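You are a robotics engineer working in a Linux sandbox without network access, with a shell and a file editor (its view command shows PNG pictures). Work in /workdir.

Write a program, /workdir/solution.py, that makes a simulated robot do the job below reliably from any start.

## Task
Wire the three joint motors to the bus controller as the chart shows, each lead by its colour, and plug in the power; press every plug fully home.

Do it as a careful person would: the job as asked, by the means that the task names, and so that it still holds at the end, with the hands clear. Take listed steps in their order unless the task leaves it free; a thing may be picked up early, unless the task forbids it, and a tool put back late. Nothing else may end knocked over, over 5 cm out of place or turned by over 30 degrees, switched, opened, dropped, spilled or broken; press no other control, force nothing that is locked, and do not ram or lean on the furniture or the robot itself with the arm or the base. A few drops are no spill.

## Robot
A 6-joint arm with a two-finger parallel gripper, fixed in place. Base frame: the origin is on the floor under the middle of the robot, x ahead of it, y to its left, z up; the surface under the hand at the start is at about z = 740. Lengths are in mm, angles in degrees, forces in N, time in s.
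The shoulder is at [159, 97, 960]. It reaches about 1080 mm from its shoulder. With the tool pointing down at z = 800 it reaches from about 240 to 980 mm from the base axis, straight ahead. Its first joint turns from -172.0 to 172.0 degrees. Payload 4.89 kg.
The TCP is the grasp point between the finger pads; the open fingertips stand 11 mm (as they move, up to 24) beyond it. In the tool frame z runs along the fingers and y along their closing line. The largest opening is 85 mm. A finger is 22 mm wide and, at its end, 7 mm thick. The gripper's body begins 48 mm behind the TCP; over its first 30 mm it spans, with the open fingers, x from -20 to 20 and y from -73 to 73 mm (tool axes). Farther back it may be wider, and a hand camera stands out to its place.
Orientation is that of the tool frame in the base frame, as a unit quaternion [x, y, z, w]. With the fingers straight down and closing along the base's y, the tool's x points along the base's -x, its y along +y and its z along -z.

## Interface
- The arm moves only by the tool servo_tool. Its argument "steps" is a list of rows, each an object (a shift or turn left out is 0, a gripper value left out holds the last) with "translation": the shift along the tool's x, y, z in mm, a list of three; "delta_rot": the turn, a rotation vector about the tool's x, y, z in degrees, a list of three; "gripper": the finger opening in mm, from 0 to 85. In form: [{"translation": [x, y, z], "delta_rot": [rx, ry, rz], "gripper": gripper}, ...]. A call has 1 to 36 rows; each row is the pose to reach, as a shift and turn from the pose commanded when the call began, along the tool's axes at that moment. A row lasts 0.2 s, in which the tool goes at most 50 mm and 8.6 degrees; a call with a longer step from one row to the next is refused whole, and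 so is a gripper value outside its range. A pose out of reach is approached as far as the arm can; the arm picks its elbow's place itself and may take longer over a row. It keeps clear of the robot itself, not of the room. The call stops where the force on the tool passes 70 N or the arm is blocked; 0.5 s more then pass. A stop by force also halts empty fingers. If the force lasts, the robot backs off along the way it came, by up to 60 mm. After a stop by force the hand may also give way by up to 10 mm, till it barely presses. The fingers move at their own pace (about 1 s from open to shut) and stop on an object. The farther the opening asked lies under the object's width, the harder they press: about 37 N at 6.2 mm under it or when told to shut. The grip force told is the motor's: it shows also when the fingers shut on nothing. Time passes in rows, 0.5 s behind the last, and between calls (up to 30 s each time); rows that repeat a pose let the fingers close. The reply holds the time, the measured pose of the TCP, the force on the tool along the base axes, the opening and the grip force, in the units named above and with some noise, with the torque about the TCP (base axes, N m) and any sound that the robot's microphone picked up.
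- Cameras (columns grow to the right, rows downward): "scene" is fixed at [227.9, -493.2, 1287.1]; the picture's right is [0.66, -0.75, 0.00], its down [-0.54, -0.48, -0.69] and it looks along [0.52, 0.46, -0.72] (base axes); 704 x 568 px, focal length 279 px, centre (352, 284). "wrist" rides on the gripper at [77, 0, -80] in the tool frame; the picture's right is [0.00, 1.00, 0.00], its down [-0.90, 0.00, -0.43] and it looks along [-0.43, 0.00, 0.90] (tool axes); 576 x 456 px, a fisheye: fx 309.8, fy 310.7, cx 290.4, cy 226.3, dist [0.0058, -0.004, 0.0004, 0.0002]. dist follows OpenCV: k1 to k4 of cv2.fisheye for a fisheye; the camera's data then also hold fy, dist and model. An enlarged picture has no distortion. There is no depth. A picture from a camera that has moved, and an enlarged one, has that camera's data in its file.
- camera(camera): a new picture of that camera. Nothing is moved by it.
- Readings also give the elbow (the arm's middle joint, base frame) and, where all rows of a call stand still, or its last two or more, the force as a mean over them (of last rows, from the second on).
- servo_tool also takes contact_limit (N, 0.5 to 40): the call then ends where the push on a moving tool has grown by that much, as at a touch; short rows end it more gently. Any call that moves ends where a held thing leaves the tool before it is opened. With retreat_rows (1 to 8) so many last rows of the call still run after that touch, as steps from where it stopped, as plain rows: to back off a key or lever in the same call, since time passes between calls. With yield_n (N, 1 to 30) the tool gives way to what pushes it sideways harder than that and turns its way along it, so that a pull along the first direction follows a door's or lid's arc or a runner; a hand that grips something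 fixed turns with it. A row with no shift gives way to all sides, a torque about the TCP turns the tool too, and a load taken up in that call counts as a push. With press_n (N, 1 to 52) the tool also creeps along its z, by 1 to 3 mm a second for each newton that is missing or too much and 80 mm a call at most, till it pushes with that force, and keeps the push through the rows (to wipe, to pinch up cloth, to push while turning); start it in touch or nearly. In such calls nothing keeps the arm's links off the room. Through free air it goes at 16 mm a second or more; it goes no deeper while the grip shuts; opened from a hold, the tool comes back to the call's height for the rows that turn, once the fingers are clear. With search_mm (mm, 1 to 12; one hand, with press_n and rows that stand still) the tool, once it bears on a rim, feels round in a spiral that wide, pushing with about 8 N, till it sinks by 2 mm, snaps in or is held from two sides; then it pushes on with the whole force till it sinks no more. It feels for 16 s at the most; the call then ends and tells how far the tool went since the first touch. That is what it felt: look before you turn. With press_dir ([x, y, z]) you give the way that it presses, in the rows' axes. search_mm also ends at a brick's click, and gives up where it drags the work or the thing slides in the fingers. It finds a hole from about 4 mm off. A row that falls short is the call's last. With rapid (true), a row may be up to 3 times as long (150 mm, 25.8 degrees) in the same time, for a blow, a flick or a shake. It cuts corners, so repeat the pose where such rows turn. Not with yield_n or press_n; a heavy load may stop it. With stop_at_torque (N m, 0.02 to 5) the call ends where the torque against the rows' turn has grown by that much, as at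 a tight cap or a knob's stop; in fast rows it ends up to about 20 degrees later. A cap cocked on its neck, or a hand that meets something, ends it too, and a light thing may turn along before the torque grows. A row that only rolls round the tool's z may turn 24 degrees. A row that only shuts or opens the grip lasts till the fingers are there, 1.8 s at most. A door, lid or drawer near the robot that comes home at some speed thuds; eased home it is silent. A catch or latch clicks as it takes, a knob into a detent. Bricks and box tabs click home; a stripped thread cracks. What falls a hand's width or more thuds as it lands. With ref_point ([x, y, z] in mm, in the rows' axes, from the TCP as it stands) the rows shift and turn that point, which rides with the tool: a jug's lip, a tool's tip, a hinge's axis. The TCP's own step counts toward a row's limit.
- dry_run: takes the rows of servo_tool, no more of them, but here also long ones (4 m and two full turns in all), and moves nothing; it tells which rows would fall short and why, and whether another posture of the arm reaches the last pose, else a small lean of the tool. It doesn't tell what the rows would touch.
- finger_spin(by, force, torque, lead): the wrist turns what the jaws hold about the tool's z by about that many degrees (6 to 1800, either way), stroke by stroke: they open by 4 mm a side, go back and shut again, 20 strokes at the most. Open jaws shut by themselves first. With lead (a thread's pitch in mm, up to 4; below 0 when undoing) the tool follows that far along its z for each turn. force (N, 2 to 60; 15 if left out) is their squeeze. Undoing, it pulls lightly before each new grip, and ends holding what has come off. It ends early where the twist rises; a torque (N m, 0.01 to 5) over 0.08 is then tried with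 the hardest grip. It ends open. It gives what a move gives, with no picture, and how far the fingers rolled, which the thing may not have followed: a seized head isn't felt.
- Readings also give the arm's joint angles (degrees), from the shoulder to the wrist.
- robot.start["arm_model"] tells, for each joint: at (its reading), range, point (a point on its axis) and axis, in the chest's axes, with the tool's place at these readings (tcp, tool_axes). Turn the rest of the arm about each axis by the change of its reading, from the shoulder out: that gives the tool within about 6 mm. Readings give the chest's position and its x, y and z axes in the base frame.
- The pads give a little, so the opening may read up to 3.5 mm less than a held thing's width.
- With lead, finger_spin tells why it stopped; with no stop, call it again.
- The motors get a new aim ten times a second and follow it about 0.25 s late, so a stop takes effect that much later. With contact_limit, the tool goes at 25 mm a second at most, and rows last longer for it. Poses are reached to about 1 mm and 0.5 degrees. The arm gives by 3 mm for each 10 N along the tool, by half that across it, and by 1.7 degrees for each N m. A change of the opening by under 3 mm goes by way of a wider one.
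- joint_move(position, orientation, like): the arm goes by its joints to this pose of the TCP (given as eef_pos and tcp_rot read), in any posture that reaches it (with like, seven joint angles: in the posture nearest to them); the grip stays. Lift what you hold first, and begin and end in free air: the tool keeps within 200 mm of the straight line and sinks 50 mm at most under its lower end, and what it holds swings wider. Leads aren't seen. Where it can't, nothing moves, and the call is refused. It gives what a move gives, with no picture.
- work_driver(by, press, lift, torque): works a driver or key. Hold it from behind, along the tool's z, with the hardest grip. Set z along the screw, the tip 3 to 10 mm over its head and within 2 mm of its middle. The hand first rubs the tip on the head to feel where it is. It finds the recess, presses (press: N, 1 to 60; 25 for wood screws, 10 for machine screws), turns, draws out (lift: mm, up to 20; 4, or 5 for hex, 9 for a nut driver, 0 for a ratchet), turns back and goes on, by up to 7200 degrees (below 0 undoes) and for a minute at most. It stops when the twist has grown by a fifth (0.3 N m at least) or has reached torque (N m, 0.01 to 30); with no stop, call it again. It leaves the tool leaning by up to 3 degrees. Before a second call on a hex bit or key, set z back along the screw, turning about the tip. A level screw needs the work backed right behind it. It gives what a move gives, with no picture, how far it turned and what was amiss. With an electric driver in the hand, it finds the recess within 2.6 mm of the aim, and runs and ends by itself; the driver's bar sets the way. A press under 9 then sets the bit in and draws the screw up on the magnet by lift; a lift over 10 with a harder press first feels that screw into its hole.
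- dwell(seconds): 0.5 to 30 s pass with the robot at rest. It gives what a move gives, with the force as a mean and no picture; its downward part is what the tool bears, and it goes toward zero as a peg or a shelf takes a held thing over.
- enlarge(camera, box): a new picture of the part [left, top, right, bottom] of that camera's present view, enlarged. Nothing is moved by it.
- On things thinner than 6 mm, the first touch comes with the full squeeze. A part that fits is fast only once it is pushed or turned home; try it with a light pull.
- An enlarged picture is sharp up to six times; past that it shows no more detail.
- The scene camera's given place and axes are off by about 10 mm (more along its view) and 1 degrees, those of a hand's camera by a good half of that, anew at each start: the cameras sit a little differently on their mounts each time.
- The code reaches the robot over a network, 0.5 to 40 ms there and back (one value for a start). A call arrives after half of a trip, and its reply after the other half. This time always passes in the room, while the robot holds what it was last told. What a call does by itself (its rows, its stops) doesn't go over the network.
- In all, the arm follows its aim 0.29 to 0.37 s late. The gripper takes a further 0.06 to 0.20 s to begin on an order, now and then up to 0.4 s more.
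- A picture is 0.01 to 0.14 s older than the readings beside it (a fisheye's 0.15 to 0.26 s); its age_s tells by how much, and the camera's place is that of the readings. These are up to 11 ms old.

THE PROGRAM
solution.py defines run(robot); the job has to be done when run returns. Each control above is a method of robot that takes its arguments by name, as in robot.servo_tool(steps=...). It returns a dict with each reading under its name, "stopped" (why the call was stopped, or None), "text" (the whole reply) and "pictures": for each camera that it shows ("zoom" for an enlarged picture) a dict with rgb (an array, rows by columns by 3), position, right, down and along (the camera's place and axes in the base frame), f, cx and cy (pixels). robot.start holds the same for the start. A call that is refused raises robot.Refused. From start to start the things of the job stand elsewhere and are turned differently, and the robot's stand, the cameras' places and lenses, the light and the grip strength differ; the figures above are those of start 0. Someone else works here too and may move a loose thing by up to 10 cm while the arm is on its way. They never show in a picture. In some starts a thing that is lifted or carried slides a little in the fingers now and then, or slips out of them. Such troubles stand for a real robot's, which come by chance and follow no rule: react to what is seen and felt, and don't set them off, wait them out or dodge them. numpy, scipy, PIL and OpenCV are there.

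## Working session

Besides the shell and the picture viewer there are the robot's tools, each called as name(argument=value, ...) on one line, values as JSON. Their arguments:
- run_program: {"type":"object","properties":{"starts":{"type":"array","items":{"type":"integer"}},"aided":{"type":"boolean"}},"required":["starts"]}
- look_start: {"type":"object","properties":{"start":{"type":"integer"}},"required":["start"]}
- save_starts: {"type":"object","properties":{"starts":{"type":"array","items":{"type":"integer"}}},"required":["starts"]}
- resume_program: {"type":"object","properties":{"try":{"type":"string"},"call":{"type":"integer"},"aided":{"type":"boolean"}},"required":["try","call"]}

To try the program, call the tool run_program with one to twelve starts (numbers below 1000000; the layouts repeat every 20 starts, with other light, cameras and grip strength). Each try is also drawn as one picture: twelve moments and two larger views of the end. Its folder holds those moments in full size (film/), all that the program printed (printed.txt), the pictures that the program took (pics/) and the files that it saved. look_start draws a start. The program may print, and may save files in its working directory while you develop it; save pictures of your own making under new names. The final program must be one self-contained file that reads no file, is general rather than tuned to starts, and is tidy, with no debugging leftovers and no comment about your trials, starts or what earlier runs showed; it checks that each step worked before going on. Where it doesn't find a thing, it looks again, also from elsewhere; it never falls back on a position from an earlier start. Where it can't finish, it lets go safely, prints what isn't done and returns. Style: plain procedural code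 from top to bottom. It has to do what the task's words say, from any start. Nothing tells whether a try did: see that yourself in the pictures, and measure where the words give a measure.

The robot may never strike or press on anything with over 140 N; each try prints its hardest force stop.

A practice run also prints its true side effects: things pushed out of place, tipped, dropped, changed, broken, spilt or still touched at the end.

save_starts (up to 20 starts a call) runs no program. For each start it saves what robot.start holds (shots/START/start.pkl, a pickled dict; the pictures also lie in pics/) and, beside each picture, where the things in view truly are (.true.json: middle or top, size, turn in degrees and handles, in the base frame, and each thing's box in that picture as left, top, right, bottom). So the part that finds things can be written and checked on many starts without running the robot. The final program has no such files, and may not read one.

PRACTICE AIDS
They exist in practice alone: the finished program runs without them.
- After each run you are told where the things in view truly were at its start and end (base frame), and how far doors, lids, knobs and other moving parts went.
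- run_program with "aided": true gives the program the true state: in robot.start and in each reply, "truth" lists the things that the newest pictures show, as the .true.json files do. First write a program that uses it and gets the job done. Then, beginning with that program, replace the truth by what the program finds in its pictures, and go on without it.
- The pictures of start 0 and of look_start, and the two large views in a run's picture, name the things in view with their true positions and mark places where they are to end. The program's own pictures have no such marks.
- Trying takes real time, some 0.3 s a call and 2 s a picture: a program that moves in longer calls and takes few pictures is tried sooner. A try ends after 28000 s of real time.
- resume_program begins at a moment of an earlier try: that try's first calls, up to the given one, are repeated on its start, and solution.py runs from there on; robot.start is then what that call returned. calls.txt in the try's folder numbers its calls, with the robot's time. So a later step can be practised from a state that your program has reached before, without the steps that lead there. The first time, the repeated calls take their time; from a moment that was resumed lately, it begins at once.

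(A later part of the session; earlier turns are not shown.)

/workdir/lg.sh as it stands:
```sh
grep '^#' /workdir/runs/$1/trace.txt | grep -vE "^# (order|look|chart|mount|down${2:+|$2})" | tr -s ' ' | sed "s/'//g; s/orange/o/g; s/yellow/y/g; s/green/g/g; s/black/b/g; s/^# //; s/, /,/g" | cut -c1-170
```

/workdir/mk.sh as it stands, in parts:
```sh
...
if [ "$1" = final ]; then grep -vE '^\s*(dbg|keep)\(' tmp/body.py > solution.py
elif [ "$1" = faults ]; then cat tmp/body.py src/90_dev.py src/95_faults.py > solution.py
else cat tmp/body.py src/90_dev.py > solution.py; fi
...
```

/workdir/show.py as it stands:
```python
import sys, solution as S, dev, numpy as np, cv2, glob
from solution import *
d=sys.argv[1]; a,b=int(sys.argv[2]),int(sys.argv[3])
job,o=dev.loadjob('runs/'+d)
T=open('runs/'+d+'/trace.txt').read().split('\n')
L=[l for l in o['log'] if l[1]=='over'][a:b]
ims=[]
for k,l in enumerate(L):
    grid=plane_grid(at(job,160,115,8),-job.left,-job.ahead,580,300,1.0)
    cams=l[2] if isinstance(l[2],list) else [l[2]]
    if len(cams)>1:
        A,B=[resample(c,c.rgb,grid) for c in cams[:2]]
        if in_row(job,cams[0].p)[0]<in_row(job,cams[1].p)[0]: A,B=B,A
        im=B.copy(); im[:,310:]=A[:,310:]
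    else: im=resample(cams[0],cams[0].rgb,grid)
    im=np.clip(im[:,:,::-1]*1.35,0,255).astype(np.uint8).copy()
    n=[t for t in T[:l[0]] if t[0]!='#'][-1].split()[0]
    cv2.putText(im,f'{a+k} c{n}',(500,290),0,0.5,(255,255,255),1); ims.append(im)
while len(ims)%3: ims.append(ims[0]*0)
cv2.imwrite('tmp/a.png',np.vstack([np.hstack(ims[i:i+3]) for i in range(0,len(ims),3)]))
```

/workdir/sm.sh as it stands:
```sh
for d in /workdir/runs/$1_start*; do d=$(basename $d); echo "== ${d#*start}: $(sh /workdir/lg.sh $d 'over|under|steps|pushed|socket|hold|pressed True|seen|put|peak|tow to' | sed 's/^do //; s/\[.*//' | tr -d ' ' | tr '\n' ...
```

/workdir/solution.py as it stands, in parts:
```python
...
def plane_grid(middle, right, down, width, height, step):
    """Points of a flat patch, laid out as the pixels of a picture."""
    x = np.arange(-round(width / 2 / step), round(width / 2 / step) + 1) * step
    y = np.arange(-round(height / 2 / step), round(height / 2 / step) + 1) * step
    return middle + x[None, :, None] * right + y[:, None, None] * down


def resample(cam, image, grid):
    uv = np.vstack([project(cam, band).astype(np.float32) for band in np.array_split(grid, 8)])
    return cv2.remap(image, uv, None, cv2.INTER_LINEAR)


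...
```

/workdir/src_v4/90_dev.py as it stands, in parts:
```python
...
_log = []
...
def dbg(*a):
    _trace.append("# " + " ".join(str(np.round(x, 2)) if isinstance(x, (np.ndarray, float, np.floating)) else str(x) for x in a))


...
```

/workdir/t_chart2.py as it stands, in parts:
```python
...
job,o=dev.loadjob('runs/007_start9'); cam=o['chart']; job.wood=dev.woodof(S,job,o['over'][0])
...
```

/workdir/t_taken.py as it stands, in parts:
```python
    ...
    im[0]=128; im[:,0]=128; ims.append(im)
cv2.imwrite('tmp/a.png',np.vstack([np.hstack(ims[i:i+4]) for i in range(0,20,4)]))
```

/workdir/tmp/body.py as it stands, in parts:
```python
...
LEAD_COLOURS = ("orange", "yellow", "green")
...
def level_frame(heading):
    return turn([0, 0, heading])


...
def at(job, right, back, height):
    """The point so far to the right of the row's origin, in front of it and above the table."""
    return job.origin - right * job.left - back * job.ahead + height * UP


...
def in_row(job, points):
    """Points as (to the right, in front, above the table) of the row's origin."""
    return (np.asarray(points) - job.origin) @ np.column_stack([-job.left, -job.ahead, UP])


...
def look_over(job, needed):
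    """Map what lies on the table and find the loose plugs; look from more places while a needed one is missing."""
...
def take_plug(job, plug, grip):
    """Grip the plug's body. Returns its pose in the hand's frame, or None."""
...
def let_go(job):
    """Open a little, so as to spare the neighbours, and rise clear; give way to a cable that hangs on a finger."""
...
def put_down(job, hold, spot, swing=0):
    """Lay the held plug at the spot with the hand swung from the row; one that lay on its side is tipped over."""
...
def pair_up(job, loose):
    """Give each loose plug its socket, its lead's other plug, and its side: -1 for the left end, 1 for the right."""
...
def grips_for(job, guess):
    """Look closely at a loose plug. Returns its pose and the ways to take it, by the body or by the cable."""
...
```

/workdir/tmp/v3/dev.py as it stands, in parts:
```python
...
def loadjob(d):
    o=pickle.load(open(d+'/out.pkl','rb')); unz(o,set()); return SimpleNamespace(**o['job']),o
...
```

run_program(starts=[304,337,321,386,330,365,360,343,344,367], aided=true)

```text
start 304: the program ran to its end; ended at 705 s after 442 calls; force stops 0; side effects: none; picture: runs/027_start304/film.png
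truly, at the start (base frame, mm): orange lead middle [447.0, -352.0, 743.0]; orange plug middle [537.0, -376.0, 746.0], turned -126.0 degrees; orange plug middle [485.0, -447.0, 746.0], turned -126.0 degrees; yellow lead middle [348.0, -349.0, 743.0]; yellow plug middle [425.0, -409.0, 746.0], turned -154.0 degrees; yellow plug middle [347.0, -447.0, 747.0], turned -155.0 degrees; green lead middle [317.0, -457.0, 743.0]; green plug middle [399.0, -511.0, 746.0], turned -149.0 degrees; green plug middle [324.0, -556.0, 746.0], turned -149.0 degrees; power lead middle [567.0, -287.0, 749.0]; black plug middle [575.0, -363.0, 746.0], turned -128.0 degrees
truly, at the end (base frame, mm): orange lead middle [457.0, -420.0, 772.0]; orange plug middle [570.0, -416.0, 782.0], turned -135.0 degrees; orange plug middle [446.0, -540.0, 782.0], turned -135.0 degrees; yellow lead middle [410.0, -459.0, 768.0]; yellow plug middle [517.0, -470.0, 782.0], turned -135.0 degrees; yellow plug middle [420.0, -566.0, 782.0], turned -135.0 degrees; green lead middle [377.0, -496.0, 774.0]; green plug middle [491.0, -495.0, 782.0], turned -135.0 degrees; green plug middle [375.0, -611.0, 782.0], turned -135.0 degrees; power lead middle [574.0, -301.0, 760.0]; black plug middle [599.0, -385.0, 782.0], turned -135.0 degrees; wiring chart middle [704.0, -698.0, 873.0], turned -116.0 degrees
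Done: every plug is home.

start 337: the program ran to its end; ended at 592 s after 377 calls; force stops 0; side effects: none; picture: runs/027_start337/film.png
truly, at the start (base frame, mm): orange lead middle [538.0, -265.0, 743.0]; orange plug middle [621.0, -317.0, 746.0], turned -149.0 degrees; orange plug middle [546.0, -363.0, 746.0], turned -148.0 degrees; yellow lead middle [403.0, -364.0, 743.0]; yellow plug middle [499.0, -382.0, 746.0], turned -127.0 degrees; yellow plug middle [446.0, -452.0, 746.0], turned -127.0 degrees; green lead middle [385.0, -463.0, 743.0]; green plug middle [456.0, -535.0, 746.0], turned -165.0 degrees; green plug middle [371.0, -557.0, 746.0], turned -165.0 degrees; power lead middle [681.0, -243.0, 749.0]; black plug middle [694.0, -313.0, 746.0], turned -128.0 degrees
truly, at the end (base frame, mm): orange lead middle [559.0, -388.0, 770.0]; orange plug middle [676.0, -381.0, 782.0], turned -135.0 degrees; orange plug middle [552.0, -505.0, 782.0], turned -135.0 degrees; yellow lead middle [515.0, -423.0, 771.0]; yellow plug middle [623.0, -434.0, 782.0], turned -135.0 degrees; yellow plug middle [526.0, -531.0, 782.0], turned -135.0 degrees; green lead middle [480.0, -464.0, 773.0]; green plug middle [597.0, -460.0, 782.0], turned -135.0 degrees; green plug middle [481.0, -576.0, 782.0], turned -135.0 degrees; power lead middle [680.0, -265.0, 760.0]; black plug middle [705.0, -350.0, 782.0], turned -135.0 degrees; wiring chart middle [757.0, -704.0, 873.0], turned -132.0 degrees
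Done: every plug is home.

start 321: the program ran to its end; ended at 709 s after 425 calls; force stops 0; side effects: none; picture: runs/027_start321/film.png
truly, at the start (base frame, mm): orange lead middle [399.0, -334.0, 743.0]; orange plug middle [499.0, -335.0, 746.0], turned -118.0 degrees; orange plug middle [454.0, -417.0, 746.0], turned -118.0 degrees; yellow lead middle [386.0, -323.0, 744.0]; yellow plug middle [470.0, -380.0, 746.0], turned -148.0 degrees; yellow plug middle [395.0, -413.0, 746.0], turned -142.0 degrees; green lead middle [214.0, -527.0, 743.0]; green plug middle [312.0, -533.0, 746.0], turned -120.0 degrees; green plug middle [267.0, -609.0, 746.0], turned -120.0 degrees; power lead middle [538.0, -229.0, 749.0]; black plug middle [529.0, -297.0, 746.0], turned -137.0 degrees
truly, at the end (base frame, mm): orange lead middle [417.0, -388.0, 773.0]; orange plug middle [535.0, -381.0, 782.0], turned -135.0 degrees; orange plug middle [411.0, -505.0, 782.0], turned -135.0 degrees; yellow lead middle [374.0, -423.0, 770.0]; yellow plug middle [481.0, -434.0, 782.0], turned -135.0 degrees; yellow plug middle [385.0, -531.0, 782.0], turned -135.0 degrees; green lead middle [341.0, -462.0, 770.0]; green plug middle [456.0, -460.0, 782.0], turned -135.0 degrees; green plug middle [340.0, -576.0, 782.0], turned -135.0 degrees; power lead middle [539.0, -265.0, 761.0]; black plug middle [563.0, -350.0, 782.0], turned -135.0 degrees; wiring chart middle [577.0, -706.0, 873.0], turned -154.0 degrees
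Done: every plug is home.

start 386: the program ran to its end; ended at 601 s after 376 calls; force stops 0; side effects: none; picture: runs/027_start386/film.png
truly, at the start (base frame, mm): orange lead middle [484.0, -268.0, 743.0]; orange plug middle [573.0, -310.0, 746.0], turned -142.0 degrees; orange plug middle [504.0, -364.0, 746.0], turned -142.0 degrees; yellow lead middle [358.0, -344.0, 743.0]; yellow plug middle [443.0, -394.0, 746.0], turned -147.0 degrees; yellow plug middle [369.0, -442.0, 746.0], turned -147.0 degrees; green lead middle [285.0, -524.0, 743.0]; green plug middle [383.0, -531.0, 746.0], turned -120.0 degrees; green plug middle [338.0, -607.0, 746.0], turned -120.0 degrees; power lead middle [615.0, -242.0, 749.0]; black plug middle [634.0, -314.0, 746.0], turned -135.0 degrees
truly, at the end (base frame, mm): orange lead middle [488.0, -388.0, 772.0]; orange plug middle [606.0, -381.0, 782.0], turned -135.0 degrees; orange plug middle [481.0, -505.0, 782.0], turned -135.0 degrees; yellow lead middle [445.0, -424.0, 769.0]; yellow plug middle [552.0, -435.0, 782.0], turned -135.0 degrees; yellow plug middle [456.0, -531.0, 782.0], turned -135.0 degrees; green lead middle [412.0, -461.0, 773.0]; green plug middle [526.0, -460.0, 782.0], turned -135.0 degrees; green plug middle [411.0, -576.0, 782.0], turned -135.0 degrees; power lead middle [608.0, -267.0, 760.0]; black plug middle [634.0, -350.0, 782.0], turned -135.0 degrees; wiring chart middle [664.0, -707.0, 873.0], turned -140.0 degrees
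Done: every plug is home.

start 330: the program ran to its end; ended at 624 s after 399 calls; force stops 0; side effects: none; picture: runs/027_start330/film.png
truly, at the start (base frame, mm): orange lead middle [589.0, -277.0, 743.0]; orange plug middle [684.0, -300.0, 746.0], turned -130.0 degrees; orange plug middle [627.0, -368.0, 746.0], turned -130.0 degrees; yellow lead middle [517.0, -262.0, 744.0]; yellow plug middle [614.0, -284.0, 747.0], turned -128.0 degrees; yellow plug middle [557.0, -352.0, 746.0], turned -129.0 degrees; green lead middle [416.0, -356.0, 743.0]; green plug middle [503.0, -402.0, 746.0], turned -145.0 degrees; green plug middle [431.0, -454.0, 746.0], turned -145.0 degrees; power lead middle [721.0, -190.0, 749.0]; black plug middle [720.0, -254.0, 746.0], turned -139.0 degrees
truly, at the end (base frame, mm): orange lead middle [594.0, -352.0, 773.0]; orange plug middle [712.0, -345.0, 782.0], turned -135.0 degrees; orange plug middle [588.0, -470.0, 782.0], turned -135.0 degrees; yellow lead middle [551.0, -388.0, 770.0]; yellow plug middle [658.0, -399.0, 782.0], turned -135.0 degrees; yellow plug middle [562.0, -495.0, 782.0], turned -135.0 degrees; green lead middle [518.0, -426.0, 770.0]; green plug middle [633.0, -424.0, 782.0], turned -135.0 degrees; green plug middle [517.0, -540.0, 782.0], turned -135.0 degrees; power lead middle [714.0, -232.0, 760.0]; black plug middle [740.0, -314.0, 782.0], turned -135.0 degrees; wiring chart middle [828.0, -660.0, 873.0], turned -152.0 degrees
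Done: every plug is home.

start 365: the program ran to its end; ended at 612 s after 376 calls; force stops 0; side effects: none; picture: runs/027_start365/film.png
truly, at the start (base frame, mm): orange lead middle [440.0, -272.0, 743.0]; orange plug middle [536.0, -293.0, 746.0], turned -129.0 degrees; orange plug middle [481.0, -361.0, 746.0], turned -129.0 degrees; yellow lead middle [404.0, -207.0, 744.0]; yellow plug middle [461.0, -288.0, 747.0], turned -171.0 degrees; yellow plug middle [373.0, -300.0, 746.0], turned -171.0 degrees; green lead middle [305.0, -428.0, 743.0]; green plug middle [398.0, -395.0, 746.0], turned -97.0 degrees; green plug middle [388.0, -482.0, 746.0], turned -97.0 degrees; power lead middle [577.0, -186.0, 749.0]; black plug middle [560.0, -251.0, 746.0], turned -142.0 degrees
truly, at the end (base frame, mm): orange lead middle [453.0, -352.0, 774.0]; orange plug middle [570.0, -346.0, 782.0], turned -135.0 degrees; orange plug middle [446.0, -470.0, 782.0], turned -135.0 degrees; yellow lead middle [409.0, -388.0, 771.0]; yellow plug middle [517.0, -399.0, 782.0], turned -135.0 degrees; yellow plug middle [420.0, -495.0, 782.0], turned -135.0 degrees; green lead middle [376.0, -426.0, 770.0]; green plug middle [491.0, -425.0, 782.0], turned -135.0 degrees; green plug middle [375.0, -541.0, 782.0], turned -135.0 degrees; power lead middle [574.0, -229.0, 761.0]; black plug middle [599.0, -314.0, 782.0], turned -135.0 degrees; wiring chart middle [665.0, -677.0, 873.0], turned -143.0 degrees
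Done: every plug is home.

start 360: the program ran to its end; ended at 715 s after 422 calls; force stops 0; side effects: none; picture: runs/027_start360/film.png
truly, at the start (base frame, mm): orange lead middle [475.0, -196.0, 743.0]; orange plug middle [568.0, -228.0, 746.0], turned -136.0 degrees; orange plug middle [505.0, -290.0, 746.0], turned -136.0 degrees; yellow lead middle [361.0, -256.0, 744.0]; yellow plug middle [443.0, -309.0, 746.0], turned -149.0 degrees; yellow plug middle [368.0, -355.0, 747.0], turned -150.0 degrees; green lead middle [379.0, -317.0, 743.0]; green plug middle [438.0, -396.0, 746.0], turned -170.0 degrees; green plug middle [351.0, -412.0, 746.0], turned -170.0 degrees; power lead middle [627.0, -146.0, 749.0]; black plug middle [638.0, -203.0, 746.0], turned -137.0 degrees
truly, at the end (base frame, mm): orange lead middle [488.0, -317.0, 773.0]; orange plug middle [606.0, -310.0, 782.0], turned -135.0 degrees; orange plug middle [481.0, -434.0, 783.0], turned -135.0 degrees; yellow lead middle [446.0, -354.0, 767.0]; yellow plug middle [552.0, -364.0, 782.0], turned -135.0 degrees; yellow plug middle [456.0, -460.0, 782.0], turned -135.0 degrees; green lead middle [412.0, -392.0, 767.0]; green plug middle [526.0, -389.0, 782.0], turned -135.0 degrees; green plug middle [410.0, -505.0, 782.0], turned -135.0 degrees; power lead middle [608.0, -197.0, 760.0]; black plug middle [634.0, -279.0, 782.0], turned -135.0 degrees; wiring chart middle [728.0, -631.0, 873.0], turned -148.0 degrees
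Done: every plug is home.

start 343: the program ran to its end; ended at 624 s after 374 calls; force stops 0; side effects: none; picture: runs/027_start343/film.png
truly, at the start (base frame, mm): orange lead middle [604.0, -347.0, 743.0]; orange plug middle [697.0, -377.0, 746.0], turned -135.0 degrees; orange plug middle [635.0, -440.0, 746.0], turned -135.0 degrees; yellow lead middle [444.0, -365.0, 742.0]; yellow plug middle [518.0, -429.0, 746.0], turned -157.0 degrees; yellow plug middle [437.0, -463.0, 746.0], turned -157.0 degrees; green lead middle [271.0, -528.0, 742.0]; green plug middle [369.0, -540.0, 746.0], turned -123.0 degrees; green plug middle [320.0, -613.0, 746.0], turned -123.0 degrees; power lead middle [657.0, -335.0, 753.0]; black plug middle [657.0, -416.0, 746.0], turned -141.0 degrees
truly, at the end (base frame, mm): orange lead middle [524.0, -494.0, 771.0]; orange plug middle [641.0, -487.0, 782.0], turned -135.0 degrees; orange plug middle [517.0, -611.0, 782.0], turned -135.0 degrees; yellow lead middle [480.0, -530.0, 768.0]; yellow plug middle [587.0, -541.0, 782.0], turned -135.0 degrees; yellow plug middle [491.0, -637.0, 782.0], turned -135.0 degrees; green lead middle [448.0, -568.0, 768.0]; green plug middle [562.0, -566.0, 782.0], turned -135.0 degrees; green plug middle [446.0, -682.0, 782.0], turned -135.0 degrees; power lead middle [649.0, -364.0, 762.0]; black plug middle [670.0, -456.0, 782.0], turned -135.0 degrees; wiring chart middle [722.0, -789.0, 873.0], turned -129.0 degrees
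Done: every plug is home.

start 344: the program ran to its end; ended at 701 s after 429 calls; force stops 0; side effects: none; picture: runs/027_start344/film.png
truly, at the start (base frame, mm): orange lead middle [447.0, -352.0, 743.0]; orange plug middle [537.0, -376.0, 746.0], turned -126.0 degrees; orange plug middle [485.0, -447.0, 746.0], turned -126.0 degrees; yellow lead middle [347.0, -349.0, 743.0]; yellow plug middle [425.0, -409.0, 746.0], turned -154.0 degrees; yellow plug middle [346.0, -447.0, 747.0], turned -155.0 degrees; green lead middle [317.0, -458.0, 743.0]; green plug middle [399.0, -511.0, 746.0], turned -149.0 degrees; green plug middle [323.0, -556.0, 746.0], turned -149.0 degrees; power lead middle [567.0, -287.0, 749.0]; black plug middle [575.0, -363.0, 746.0], turned -128.0 degrees
truly, at the end (base frame, mm): orange lead middle [457.0, -420.0, 771.0]; orange plug middle [570.0, -416.0, 782.0], turned -135.0 degrees; orange plug middle [446.0, -540.0, 782.0], turned -136.0 degrees; yellow lead middle [410.0, -459.0, 768.0]; yellow plug middle [517.0, -470.0, 782.0], turned -135.0 degrees; yellow plug middle [420.0, -566.0, 782.0], turned -135.0 degrees; green lead middle [376.0, -496.0, 773.0]; green plug middle [491.0, -495.0, 782.0], turned -135.0 degrees; green plug middle [375.0, -611.0, 782.0], turned -135.0 degrees; power lead middle [574.0, -301.0, 760.0]; black plug middle [599.0, -385.0, 782.0], turned -135.0 degrees; wiring chart middle [703.0, -698.0, 873.0], turned -116.0 degrees
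Done: every plug is home.

start 367: the program ran to its end; ended at 561 s after 352 calls; force stops 0; side effects: none; picture: runs/027_start367/film.png
truly, at the start (base frame, mm): orange lead middle [494.0, -314.0, 743.0]; orange plug middle [592.0, -306.0, 746.0], turned -112.0 degrees; orange plug middle [559.0, -387.0, 746.0], turned -112.0 degrees; yellow lead middle [348.0, -474.0, 743.0]; yellow plug middle [445.0, -459.0, 746.0], turned -108.0 degrees; yellow plug middle [418.0, -543.0, 746.0], turned -108.0 degrees; green lead middle [256.0, -605.0, 743.0]; green plug middle [354.0, -593.0, 746.0], turned -109.0 degrees; green plug middle [325.0, -676.0, 746.0], turned -109.0 degrees; power lead middle [625.0, -298.0, 755.0]; black plug middle [647.0, -362.0, 746.0], turned -138.0 degrees; wiring chart middle [706.0, -768.0, 873.0], turned -147.0 degrees
truly, at the end (base frame, mm): orange lead middle [488.0, -459.0, 773.0]; orange plug middle [606.0, -452.0, 782.0], turned -135.0 degrees; orange plug middle [481.0, -576.0, 782.0], turned -135.0 degrees; yellow lead middle [445.0, -494.0, 768.0]; yellow plug middle [552.0, -505.0, 782.0], turned -135.0 degrees; yellow plug middle [456.0, -602.0, 782.0], turned -135.0 degrees; green lead middle [412.0, -532.0, 771.0]; green plug middle [526.0, -531.0, 782.0], turned -135.0 degrees; green plug middle [411.0, -646.0, 782.0], turned -135.0 degrees; power lead middle [607.0, -338.0, 765.0]; black plug middle [634.0, -421.0, 782.0], turned -135.0 degrees; wiring chart middle [706.0, -768.0, 873.0], turned -147.0 degrees
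Done: every plug is home.
```

```bash
cd /workdir; rm -rf src_v4; cp -r src src_v4; sh sm.sh 027; cat > t_sup.py <<'E'
import glob,re,sys,collections,numpy as np
for f in sorted(sum([glob.glob(f'runs/{r}_*/trace.txt') for r in sys.argv[1:]],[])):
    L=[l.strip() for l in open(f) if l[0]=='#']; T=open(f).read()
    seen=collections.defaultdict(list); hold=[]; sock=collections.defaultdict(list); short=[]; ang=[]
    for l in L:
        w=l.replace('[',' ').replace(']',' ').split()
        if w[1]=='seen': seen[w[2]=='black'].append(float(w[w.index('cost')-1]))
        if w[1]=='hold': hold.append(float(w[-1]))
        if w[1]=='socket' and len(w)>4: sock[w[2]=='0'].append(float(w[-1])); short.append(float(w[3])); ang.append(np.hypot(float(w[7]),float(w[8])))
    m=lambda v: min(v,default=-1)
    print(f[5:-10],'seen',m(seen[0]),m(seen[1]),'hold',m(hold),'sock',m(sock[0]),m(sock[1]),len(short),'x',m(short),max(short,default=0),'ang',round(max(ang,default=0),1),'charts',T.count('# chart'),T.count('# chart None'),'looks',T.count('look_over>look camera')/max(T.count('# over'),1),'survey',T.count('survey_sockets>look camera'))
E
python3 t_sup.py 026 027
```

```text
== 304: o4aside g3aside y2aside o1 o4 y5 y2 g3 g6 b0 
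== 321: o4aside y2across g3 g6 o4aside y5 y2 o4 o1 b0 
== 330: y5aside g6 g3 o4aside y5 y2 o4 o1 b0 
== 337: y2aside o1 o4 y2 y5 g3 g6 b0 
== 343: g6 g3 y5 y2 o4 b0aside o1 b0 
== 344: o4aside g3aside y2aside o1 o4 y5 y2 g3 g6 b0 
== 360: y2 tow y2 y5 tow y5 g6 g3 o4 o1 b0 
== 365: g6 g3 o4aside y5 y2 o4 o1 b0 
== 367: y5 y2 g3 g6 o4 o1 b0 
== 386: o4aside y2 y5 o4 o1 g3 g6 b0 
026_start210 seen 0.82 0.67 hold 0.97 sock 0.87 0.7 13 x 0.19 0.85 ang 2.2 charts 2 0 looks 2.0 survey 9
026_start221 seen 0.86 0.61 hold 0.98 sock 0.86 0.86 13 x 0.1 0.63 ang 1.4 charts 2 0 looks 2.0 survey 9
026_start224 seen 0.85 0.67 hold 1.0 sock 0.75 0.89 13 x 0.13 0.49 ang 1.1 charts 2 0 looks 2.0 survey 9
026_start225 seen 0.74 0.6 hold 0.97 sock 0.77 0.79 13 x 0.09 0.66 ang 1.1 charts 2 0 looks 2.0 survey 9
026_start229 seen 0.86 0.55 hold 0.93 sock 0.67 0.83 13 x -0.09 0.84 ang 1.4 charts 2 0 looks 2.0 survey 9
026_start236 seen 0.84 0.67 hold 0.99 sock 0.82 0.69 13 x 0.17 1.29 ang 1.0 charts 2 0 looks 2.0 survey 9
026_start241 seen 0.86 0.65 hold 1.0 sock 0.75 0.7 13 x 0.77 1.09 ang 1.4 charts 2 0 looks 2.0 survey 9
026_start249 seen 0.84 0.68 hold 1.0 sock 0.83 0.84 13 x 0.26 0.72 ang 0.8 charts 2 0 looks 2.0 survey 9
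026_start256 seen 0.89 0.75 hold 0.99 sock 0.86 0.69 13 x 0.32 1.02 ang 1.2 charts 2 0 looks 2.0 survey 9
026_start276 seen 0.88 0.58 hold 0.77 sock 0.79 0.65 13 x 0.16 0.77 ang 1.5 charts 2 0 looks 2.0 survey 9
027_start304 seen 0.78 0.61 hold 0.97 sock 0.78 0.83 13 x 0.29 0.89 ang 1.8 charts 2 0 looks 2.0 survey 9
027_start321 seen 0.74 0.55 hold 1.0 sock 0.84 0.8 13 x 0.05 0.47 ang 1.4 charts 2 0 looks 2.0 survey 9
027_start330 seen 0.93 0.72 hold 1.0 sock 0.87 0.73 13 x 0.08 0.71 ang 0.9 charts 2 0 looks 2.0 survey 9
027_start337 seen 0.89 0.69 hold 0.99 sock 0.85 0.68 13 x 0.0 0.93 ang 1.6 charts 2 0 looks 2.0 survey 9
027_start343 seen 0.61 0.51 hold 0.95 sock 0.76 0.58 13 x -0.33 0.67 ang 1.1 charts 2 0 looks 2.0 survey 9
027_start344 seen 0.82 0.57 hold 0.97 sock 0.89 0.86 13 x 0.2 0.7 ang 1.7 charts 2 0 looks 2.0 survey 9
027_start360 seen 0.63 0.5 hold 0.97 sock 0.75 0.84 13 x 0.06 0.82 ang 1.4 charts 2 0 looks 2.0 survey 9
027_start365 seen 0.69 0.67 hold 0.94 sock 0.85 0.8 13 x 0.18 0.76 ang 1.1 charts 2 0 looks 2.0 survey 9
027_start367 seen 0.89 0.67 hold 0.96 sock 0.85 0.87 13 x 0.2 0.58 ang 1.4 charts 2 0 looks 2.0 survey 9
027_start386 seen 0.7 0.66 hold 1.0 sock 0.9 0.88 13 x 0.28 0.84 ang 1.0 charts 2 0 looks 2.0 survey 9
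```

```bash
cd /workdir; cat > src/96_shuffle.py <<'E'


# ======== rearranging the leads before the job (practice only)
_read_chart = read_chart


def read_chart(job):
    wiring = _read_chart(job)
    job.wiring = {**wiring, "black": [0]}
    rng = np.random.default_rng(int(job.robot.start['pictures']['wrist']['rgb'].sum()) + 2)
    for colour in rng.permutation(LEAD_COLOURS)[:2]:
        loose = look_over(job, LEAD_COLOURS)
        if len(loose[colour]) < 2:
            continue
        others = np.array([q.p for c, v in loose.items() if c != colour for q in v])
        mid = in_row(job, (loose[colour][0].p + loose[colour][1].p) / 2)
        for _ in range(500):
            s, d, a = mid[0] + rng.choice([-1, 1]) * rng.uniform(35, 100), rng.uniform(60, 160), rng.uniform(-35, 35)
            spots = [at(job, s, d, 6.5) + side * 45 * level_frame(job.heading + a)[:, 1] for side in (1, -1)]
            near = min(np.linalg.norm(others - p, axis=1).min() for p in spots)
            if near > 32 and all(52 < in_row(job, p)[1] < 175 and -70 < in_row(job, p)[0] < 400 for p in spots):
                break
        for side in ((1, 0) if s > mid[0] else (0, 1)):
            if len(loose[colour]) == 2:
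                pair_up(job, loose)
                plug, grips = grips_for(job, loose[colour][side])
                if grips and not grips[0].trail and grips[0].cost < 14:
                    hold = take_plug(job, plug, grips[0])
                    put_down(job, hold, spots[side], a) if hold is not None else let_go(job)
            if side == (0 if s > mid[0] else 1):
                break
            loose = look_over(job, LEAD_COLOURS)
    dbg("do SHUFFLED|")
    _log.clear()
    return wiring
E
sed -i 's|^elif \[ "$1" = faults \]|elif [ "$1" = shuffle ]; then cat tmp/body.py src/90_dev.py src/96_shuffle.py > solution.py\n&|' mk.sh; cat mk.sh; sh mk.sh shuffle; tail -3 solution.py
```

```text
cd /workdir
cat src/10_base.py src/20_survey.py src/30_plugs.py src/35_chart.py src/4*.py src/5*.py src/6*.py 2>/dev/null > tmp/body.py
if [ "$1" = final ]; then grep -vE '^\s*(dbg|keep)\(' tmp/body.py > solution.py
elif [ "$1" = shuffle ]; then cat tmp/body.py src/90_dev.py src/96_shuffle.py > solution.py
elif [ "$1" = faults ]; then cat tmp/body.py src/90_dev.py src/95_faults.py > solution.py
else cat tmp/body.py src/90_dev.py > solution.py; fi
python3 -m py_compile solution.py
    dbg("do SHUFFLED|")
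    _log.clear()
    return wiring
```

run_program(starts=[402,406,408,412,413,415,417,419], aided=true)

```text
start 402: the program ran to its end; ended at 822 s after 490 calls; force stops 0; side effects: none; picture: runs/028_start402/film.png
truly, at the start (base frame, mm): orange lead middle [517.0, -287.0, 743.0]; orange plug middle [596.0, -345.0, 746.0], turned -153.0 degrees; orange plug middle [518.0, -385.0, 746.0], turned -153.0 degrees; yellow lead middle [406.0, -382.0, 743.0]; yellow plug middle [483.0, -442.0, 746.0], turned -155.0 degrees; yellow plug middle [403.0, -480.0, 746.0], turned -155.0 degrees; green lead middle [297.0, -598.0, 743.0]; green plug middle [395.0, -609.0, 746.0], turned -123.0 degrees; green plug middle [347.0, -683.0, 746.0], turned -123.0 degrees; power lead middle [652.0, -271.0, 749.0]; black plug middle [666.0, -343.0, 746.0], turned -141.0 degrees
truly, at the end (base frame, mm): orange lead middle [525.0, -423.0, 768.0]; orange plug middle [641.0, -416.0, 782.0], turned -135.0 degrees; orange plug middle [517.0, -540.0, 782.0], turned -135.0 degrees; yellow lead middle [475.0, -467.0, 772.0]; yellow plug middle [587.0, -470.0, 782.0], turned -135.0 degrees; yellow plug middle [491.0, -566.0, 782.0], turned -135.0 degrees; green lead middle [453.0, -492.0, 770.0]; green plug middle [562.0, -495.0, 782.0], turned -135.0 degrees; green plug middle [446.0, -611.0, 782.0], turned -137.0 degrees; power lead middle [643.0, -304.0, 760.0]; black plug middle [669.0, -385.0, 782.0], turned -135.0 degrees; wiring chart middle [747.0, -652.0, 873.0], turned -140.0 degrees
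Done: every plug is home.

start 406: the program ran to its end; ended at 820 s after 486 calls; force stops 0; side effects: none; picture: runs/028_start406/film.png
truly, at the start (base frame, mm): orange lead middle [485.0, -268.0, 743.0]; orange plug middle [573.0, -310.0, 746.0], turned -142.0 degrees; orange plug middle [504.0, -364.0, 746.0], turned -142.0 degrees; yellow lead middle [358.0, -344.0, 743.0]; yellow plug middle [443.0, -394.0, 746.0], turned -147.0 degrees; yellow plug middle [369.0, -442.0, 746.0], turned -147.0 degrees; green lead middle [285.0, -524.0, 743.0]; green plug middle [383.0, -531.0, 746.0], turned -120.0 degrees; green plug middle [339.0, -607.0, 746.0], turned -120.0 degrees; power lead middle [615.0, -241.0, 749.0]; black plug middle [634.0, -314.0, 746.0], turned -135.0 degrees
truly, at the end (base frame, mm): orange lead middle [488.0, -388.0, 772.0]; orange plug middle [606.0, -380.0, 781.0], turned -135.0 degrees; orange plug middle [481.0, -505.0, 782.0], turned -135.0 degrees; yellow lead middle [445.0, -423.0, 768.0]; yellow plug middle [552.0, -434.0, 782.0], turned -135.0 degrees; yellow plug middle [456.0, -530.0, 782.0], turned -135.0 degrees; green lead middle [412.0, -461.0, 770.0]; green plug middle [527.0, -460.0, 782.0], turned -135.0 degrees; green plug middle [411.0, -575.0, 782.0], turned -135.0 degrees; power lead middle [608.0, -267.0, 760.0]; black plug middle [634.0, -350.0, 782.0], turned -135.0 degrees; wiring chart middle [664.0, -707.0, 873.0], turned -140.0 degrees
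Done: every plug is home.

start 408: the program ran to its end; ended at 789 s after 461 calls; force stops 0; side effects: none; picture: runs/028_start408/film.png
truly, at the start (base frame, mm): orange lead middle [526.0, -359.0, 743.0]; orange plug middle [622.0, -378.0, 746.0], turned -127.0 degrees; orange plug middle [569.0, -448.0, 746.0], turned -127.0 degrees; yellow lead middle [443.0, -467.0, 743.0]; yellow plug middle [540.0, -484.0, 746.0], turned -126.0 degrees; yellow plug middle [488.0, -555.0, 746.0], turned -126.0 degrees; green lead middle [301.0, -496.0, 742.0]; green plug middle [399.0, -508.0, 746.0], turned -123.0 degrees; green plug middle [351.0, -582.0, 746.0], turned -123.0 degrees; power lead middle [694.0, -289.0, 749.0]; black plug middle [697.0, -352.0, 746.0], turned -141.0 degrees
truly, at the end (base frame, mm): orange lead middle [560.0, -459.0, 769.0]; orange plug middle [676.0, -451.0, 782.0], turned -135.0 degrees; orange plug middle [552.0, -576.0, 782.0], turned -135.0 degrees; yellow lead middle [515.0, -494.0, 770.0]; yellow plug middle [623.0, -505.0, 782.0], turned -135.0 degrees; yellow plug middle [527.0, -601.0, 782.0], turned -135.0 degrees; green lead middle [483.0, -532.0, 773.0]; green plug middle [597.0, -530.0, 782.0], turned -135.0 degrees; green plug middle [481.0, -646.0, 782.0], turned -135.0 degrees; power lead middle [679.0, -337.0, 760.0]; black plug middle [705.0, -420.0, 782.0], turned -135.0 degrees; wiring chart middle [833.0, -719.0, 873.0], turned -129.0 degrees
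Done: every plug is home.

start 412: the program ran to its end; ended at 935 s after 553 calls; force stops 0; side effects: none; picture: runs/028_start412/film.png
truly, at the start (base frame, mm): orange lead middle [558.0, -387.0, 743.0]; orange plug middle [623.0, -461.0, 746.0], turned -165.0 degrees; orange plug middle [538.0, -483.0, 746.0], turned -165.0 degrees; yellow lead middle [409.0, -503.0, 743.0]; yellow plug middle [506.0, -520.0, 746.0], turned -127.0 degrees; yellow plug middle [453.0, -591.0, 746.0], turned -127.0 degrees; green lead middle [285.0, -540.0, 743.0]; green plug middle [378.0, -572.0, 746.0], turned -135.0 degrees; green plug middle [316.0, -634.0, 746.0], turned -135.0 degrees; power lead middle [646.0, -329.0, 749.0]; black plug middle [635.0, -391.0, 746.0], turned -135.0 degrees
truly, at the end (base frame, mm): orange lead middle [524.0, -494.0, 772.0]; orange plug middle [641.0, -487.0, 782.0], turned -135.0 degrees; orange plug middle [517.0, -611.0, 782.0], turned -135.0 degrees; yellow lead middle [480.0, -530.0, 770.0]; yellow plug middle [587.0, -540.0, 783.0], turned -135.0 degrees; yellow plug middle [491.0, -637.0, 782.0], turned -135.0 degrees; green lead middle [447.0, -567.0, 771.0]; green plug middle [562.0, -566.0, 782.0], turned -134.0 degrees; green plug middle [446.0, -682.0, 782.0], turned -135.0 degrees; power lead middle [646.0, -370.0, 760.0]; black plug middle [670.0, -456.0, 782.0], turned -135.0 degrees; wiring chart middle [759.0, -814.0, 873.0], turned -140.0 degrees
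Done: every plug is home.

start 413: the program ran to its end; ended at 770 s after 490 calls; force stops 0; side effects: none; picture: runs/028_start413/film.png
truly, at the start (base frame, mm): orange lead middle [459.0, -211.0, 743.0]; orange plug middle [549.0, -250.0, 746.0], turned -140.0 degrees; orange plug middle [481.0, -307.0, 746.0], turned -140.0 degrees; yellow lead middle [402.0, -332.0, 743.0]; yellow plug middle [487.0, -380.0, 746.0], turned -146.0 degrees; yellow plug middle [414.0, -430.0, 746.0], turned -146.0 degrees; green lead middle [215.0, -341.0, 742.0]; green plug middle [312.0, -361.0, 746.0], turned -128.0 degrees; green plug middle [257.0, -430.0, 746.0], turned -128.0 degrees; power lead middle [603.0, -175.0, 749.0]; black plug middle [602.0, -255.0, 746.0], turned -137.0 degrees
truly, at the end (base frame, mm): orange lead middle [488.0, -317.0, 777.0]; orange plug middle [606.0, -310.0, 782.0], turned -135.0 degrees; orange plug middle [481.0, -434.0, 782.0], turned -135.0 degrees; yellow lead middle [442.0, -360.0, 761.0]; yellow plug middle [552.0, -364.0, 782.0], turned -134.0 degrees; yellow plug middle [456.0, -460.0, 782.0], turned -135.0 degrees; green lead middle [435.0, -385.0, 775.0]; green plug middle [527.0, -389.0, 782.0], turned -135.0 degrees; green plug middle [411.0, -505.0, 782.0], turned -135.0 degrees; power lead middle [609.0, -194.0, 760.0]; black plug middle [634.0, -279.0, 782.0], turned -135.0 degrees
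Done: every plug is home.

start 415: the program ran to its end; ended at 1586 s after 902 calls; force stops 0; side effects: none; picture: runs/028_start415/film.png
truly, at the start (base frame, mm): orange lead middle [515.0, -356.0, 743.0]; orange plug middle [612.0, -365.0, 746.0], turned -122.0 degrees; orange plug middle [566.0, -439.0, 746.0], turned -122.0 degrees; yellow lead middle [443.0, -442.0, 743.0]; yellow plug middle [531.0, -485.0, 746.0], turned -143.0 degrees; yellow plug middle [461.0, -538.0, 746.0], turned -143.0 degrees; green lead middle [371.0, -574.0, 743.0]; green plug middle [467.0, -598.0, 746.0], turned -131.0 degrees; green plug middle [409.0, -665.0, 746.0], turned -131.0 degrees; power lead middle [676.0, -294.0, 749.0]; black plug middle [660.0, -352.0, 746.0], turned -132.0 degrees
truly, at the end (base frame, mm): orange lead middle [562.0, -456.0, 773.0]; orange plug middle [676.0, -451.0, 782.0], turned -135.0 degrees; orange plug middle [552.0, -576.0, 782.0], turned -135.0 degrees; yellow lead middle [526.0, -490.0, 765.0]; yellow plug middle [623.0, -505.0, 782.0], turned -135.0 degrees; yellow plug middle [527.0, -601.0, 782.0], turned -135.0 degrees; green lead middle [487.0, -540.0, 780.0]; green plug middle [597.0, -530.0, 782.0], turned -134.0 degrees; green plug middle [481.0, -646.0, 782.0], turned 45.0 degrees; power lead middle [681.0, -334.0, 762.0]; black plug middle [705.0, -420.0, 782.0], turned -135.0 degrees
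Done: every plug is home.

start 417: the program ran to its end; ended at 758 s after 468 calls; force stops 0; side effects: none; picture: runs/028_start417/film.png
truly, at the start (base frame, mm): orange lead middle [538.0, -266.0, 743.0]; orange plug middle [621.0, -318.0, 746.0], turned -149.0 degrees; orange plug middle [546.0, -364.0, 746.0], turned -149.0 degrees; yellow lead middle [403.0, -364.0, 743.0]; yellow plug middle [499.0, -382.0, 746.0], turned -127.0 degrees; yellow plug middle [446.0, -452.0, 746.0], turned -127.0 degrees; green lead middle [384.0, -463.0, 743.0]; green plug middle [456.0, -535.0, 746.0], turned -165.0 degrees; green plug middle [371.0, -557.0, 746.0], turned -165.0 degrees; power lead middle [680.0, -243.0, 749.0]; black plug middle [694.0, -314.0, 746.0], turned -128.0 degrees
truly, at the end (base frame, mm): orange lead middle [559.0, -388.0, 774.0]; orange plug middle [676.0, -381.0, 782.0], turned -135.0 degrees; orange plug middle [552.0, -505.0, 782.0], turned -135.0 degrees; yellow lead middle [516.0, -424.0, 768.0]; yellow plug middle [623.0, -434.0, 782.0], turned -135.0 degrees; yellow plug middle [526.0, -531.0, 782.0], turned -135.0 degrees; green lead middle [480.0, -464.0, 771.0]; green plug middle [597.0, -460.0, 782.0], turned -135.0 degrees; green plug middle [481.0, -576.0, 782.0], turned -135.0 degrees; power lead middle [680.0, -265.0, 760.0]; black plug middle [705.0, -350.0, 782.0], turned -135.0 degrees; wiring chart middle [757.0, -704.0, 873.0], turned -132.0 degrees
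Done: every plug is home.

start 419: the program ran to its end; ended at 965 s after 562 calls; force stops 0; side effects: none; picture: runs/028_start419/film.png
truly, at the start (base frame, mm): orange lead middle [512.0, -337.0, 743.0]; orange plug middle [605.0, -369.0, 746.0], turned -135.0 degrees; orange plug middle [543.0, -431.0, 746.0], turned -135.0 degrees; yellow lead middle [441.0, -416.0, 743.0]; yellow plug middle [519.0, -476.0, 746.0], turned -154.0 degrees; yellow plug middle [440.0, -515.0, 746.0], turned -154.0 degrees; green lead middle [327.0, -530.0, 743.0]; green plug middle [412.0, -578.0, 746.0], turned -146.0 degrees; green plug middle [339.0, -628.0, 746.0], turned -146.0 degrees; power lead middle [649.0, -271.0, 749.0]; black plug middle [666.0, -335.0, 746.0], turned -129.0 degrees
truly, at the end (base frame, mm): orange lead middle [523.0, -426.0, 775.0]; orange plug middle [641.0, -416.0, 782.0], turned -135.0 degrees; orange plug middle [517.0, -541.0, 782.0], turned -135.0 degrees; yellow lead middle [476.0, -465.0, 773.0]; yellow plug middle [587.0, -470.0, 782.0], turned -135.0 degrees; yellow plug middle [491.0, -566.0, 782.0], turned -135.0 degrees; green lead middle [445.0, -503.0, 770.0]; green plug middle [562.0, -495.0, 782.0], turned -134.0 degrees; green plug middle [446.0, -611.0, 782.0], turned -135.0 degrees; power lead middle [644.0, -302.0, 760.0]; black plug middle [670.0, -385.0, 782.0], turned -135.0 degrees; wiring chart middle [769.0, -730.0, 873.0], turned -144.0 degrees
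Done: every plug is home.
```

```bash
cd /workdir; sh sm.sh 028; python3 t_sup.py 028; python3 - <<'E'
import solution as S, dev, numpy as np, cv2, glob
from solution import *
ims=[]
for d in sorted(glob.glob('runs/028_*')):
    job,o=dev.loadjob(d); l=[l for l in o['log'] if l[1]=='over'][0]
    grid=plane_grid(at(job,170,115,8),-job.left,-job.ahead,580,300,1.0)
    A,B=[resample(c,c.rgb,grid) for c in l[2][:2]]
    im=B.copy(); im[:,310:]=A[:,310:]
    im=np.clip(im[:,:,::-1]*1.35,0,255).astype(np.uint8).copy(); cv2.putText(im,d[-3:],(500,290),0,0.7,(255,255,255),2); ims.append(im)
while len(ims)%3: ims.append(ims[0]*0)
cv2.imwrite('tmp/a.png',np.vstack([np.hstack(ims[i:i+3]) for i in range(0,len(ims),3)]))
E
```

```text
== 402: SHUFFLED| o1 o4 y2aside g3 y2aside tow g6 y2 y5 b0 
== 406: SHUFFLED| y5across g3 g6 o4aside tow y2 y5 o4 o1 b0 
== 408: SHUFFLED| o1 o4 y2 g3aside tow y5 g3 g6 b0 
== 412: SHUFFLED| y5aside g3 g6 o4aside tow y5aside y2aside o1 o4 y5 y2 b0 
== 413: SHUFFLED| y2aside g6 g3 y2 y5 tow y5 o4 o1 b0 
== 415: SHUFFLED| g3 o4aside y2 tow y5 y2 tow y2 o4 o1 g6 tow g6 tow g6 tow g6 g6 g6 g6 g6 g6 g6 g6 g6 tow g6 g6 g6 tow g6 g6 pressedFalse pressedFalse b0 
== 417: SHUFFLED| y5aside g3 g6 y2 y5 o4 o1 b0 
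== 419: SHUFFLED| y2aside g6 g3 o1 o4 tow o4 tow o4 y2 y5 tow y5 tow y5 b0 
028_start402 seen 0.72 0.64 hold 0.99 sock 0.9 0.78 13 x -0.08 0.44 ang 2.3 charts 2 0 looks 2.0 survey 9
028_start406 seen 0.67 0.55 hold 0.99 sock 0.86 0.84 13 x 0.24 0.62 ang 1.4 charts 2 0 looks 2.0 survey 9
028_start408 seen 0.72 0.59 hold 0.6 sock 0.81 0.66 13 x 0.3 0.97 ang 1.3 charts 2 0 looks 2.0 survey 9
028_start412 seen 0.65 0.55 hold 0.93 sock 0.76 0.54 13 x 0.23 1.09 ang 2.2 charts 2 0 looks 2.0 survey 9
028_start413 seen 0.77 0.7 hold 0.96 sock 0.77 0.91 13 x -0.03 0.55 ang 1.2 charts 2 0 looks 2.0 survey 9
028_start415 seen 0.57 0.67 hold 1.0 sock 0.84 0.69 15 x -2.91 0.45 ang 4.5 charts 2 0 looks 2.0 survey 9
028_start417 seen 0.71 0.48 hold 0.9 sock 0.91 0.74 13 x 0.21 0.81 ang 0.9 charts 2 0 looks 2.0 survey 9
028_start419 seen 0.78 0.61 hold 0.9 sock 0.88 0.83 13 x 0.13 0.78 ang 1.5 charts 2 0 looks 2.0 survey 9
```

View /workdir/tmp/a.png

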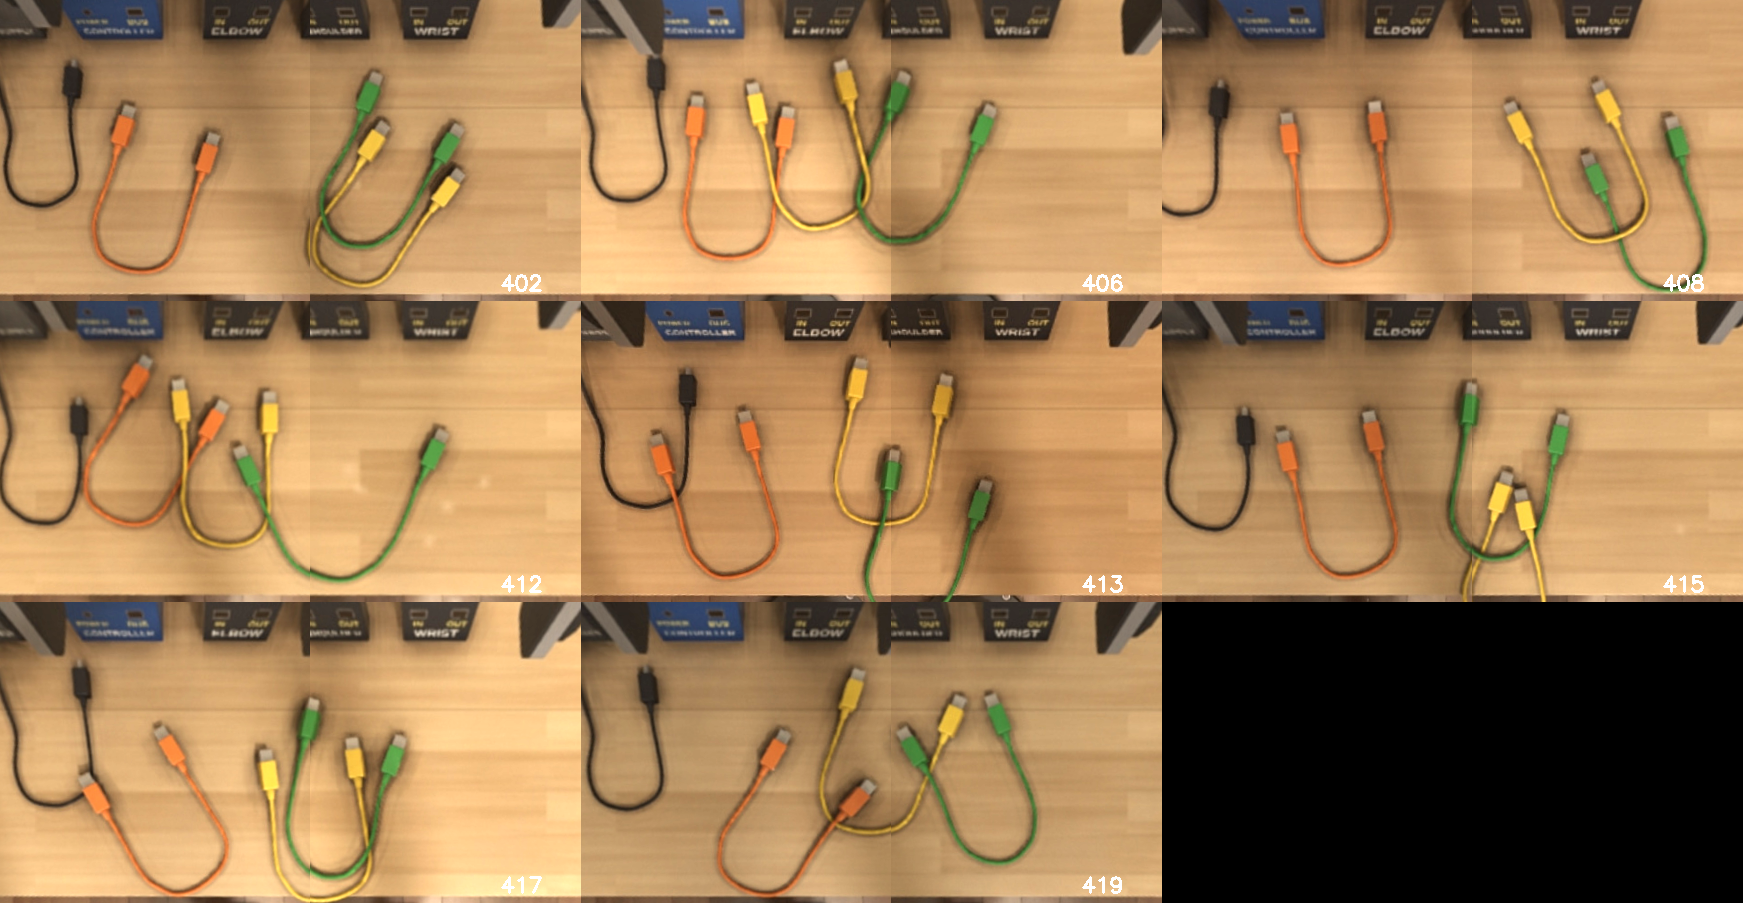

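```bash
cd /workdir; sh lg.sh 028_start415 'over|steps|under|socket|hold|pushed|pressed True' | awk '/do o 1/{f=1} f' | cut -c1-120; python3 show.py 028_start415 9 21
```

```text
do o 1 
seen g [254.51 47.48 8.16] head -43.24 up [-0.08 0.01 1. ] 0.85 cost 174.79 23 [-10.96 -1.5 -0.07]
do g 6 
tow [196.87 122.29 2.65] 55.31
tow to [156. 56. 6.5]
seen g [200.44 30.88 9.6 ] head -5.84 up [-0.22 -0.01 0.97] 0.57 cost 260.36 23 [-10.72 1.5 1.46]
do g 6 
tow [188.12 122.07 17.98] 44.36
tow to [156. 56. 6.5]
seen g [196.08 32.95 11.33] head -8.39 up [-0.26 -0.19 0.95] 0.64 cost 77.85 23 [-10.61 0. 1.9 ]
do g 6 
tow [181.91 123.86 22.27] 45.48
tow to [154. 56. 6.5]
seen g [189.97 34.4 13. ] head -6.04 up [-0.32 -0.29 0.9 ] 0.59 cost 29.85 23 [-10.44 -0. 2.48]
do g 6 
put at [196. 170. 6.5] 0
seen g [193.65 36.04 13.02] head -4.8 up [-0.35 -0.16 0.92] 0.63 cost 24.6 23 [-10.3 1.5 2.85]
do g 6 
put at [196. 170. 6.5] 0.0
seen g [192.78 36.53 13.55] head -2.76 up [-0.37 -0.14 0.92] 0.71 cost 32.07 23 [-10.23 1.5 0.04]
do g 6 
put at [196. 172. 6.5] 0.0
seen g [192.06 36.28 13.52] head -1.39 up [-0.36 -0.15 0.92] 0.64 cost 30.85 23 [-10.26 0. 2.96]
do g 6 
put at [196. 172. 6.5] 0.0
seen g [193. 36.69 13.56] head -0.27 up [-0.38 -0.13 0.92] 0.69 cost 22.93 23 [-7.4 0. 2.04]
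do g 6 
put at [196. 174. 6.5] 0.0
seen g [193.69 37.39 13.81] head 0.38 up [-0.38 -0.12 0.92] 0.7 cost 27.5 23 [-7.39 0. 2.05]
do g 6 
put at [196. 174. 6.5] -0.0
seen g [194.35 36.64 13.9 ] head -0.08 up [-0.38 -0.13 0.91] 0.7 cost 23.77 23 [-7.39 1.5 2.07]
do g 6 
put at [196. 174. 6.5] 0.0
seen g [192.43 35.52 13.64] head -0.38 up [-0.37 -0.15 0.92] 0.71 cost 24.89 23 [-10.24 -0. 3.03]
do g 6 
put at [196. 172. 6.5] 0.0
seen g [202.06 32.61 14.2 ] head -6.58 up [-0.38 -0.24 0.89] 0.59 cost 138.1 23 [-10.18 1.5 0.18]
do g 6 
tow [192.69 116.06 30.39] 68.94
tow to [154. 56. 6.5]
seen g [195.71 66.01 9.13] head -25.27 up [-0.21 0.04 -0.98] 0.6 cost 58.2 23 [ 0.98 1.5 -4.21]
do g 6 
put at [196. 194. 6.5] 0
seen g [201.78 58.75 8.97] head -23.44 up [-0.22 -0.02 0.98] 0.71 cost 50.97 23 [ 0.98 1.5 -1.22]
do g 6 
seen g [208.56 54.87 9.58] head -21.49 up [-0.25 -0.03 0.97] 0.62 cost 50.47 23 [-1.94 -0. -0.49]
do g 6 
tow [179.52 130.69 9.11] 43.33
tow to [268. 56. 6.5]
seen g [278.55 127.87 7.22] head -129.92 up [0.01 0.01 1. ] 0.83 cost 0.0 23 [ 2. 0. -4.02]
do g 6 
put at [342. 56. 6.5] 100.0
seen g [302.4 58.53 6.82] head -104.52 up [ 0.01 -0.01 1. ] 0.81 cost 0.0 23 [-2. 0. -4.01]
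do g 6 
pressed False [ 0.61 -0.2 0.82]
pressed False [ 0.47 -0.24 0.11]
seen b [-37.74 93.7 6.24] head 3.11 up [-0. 0.03 1. ] 0.67 cost 0.0 23 [-2. -0. -3.74]
do b 0 
peak MB 410 cpu s 191
```

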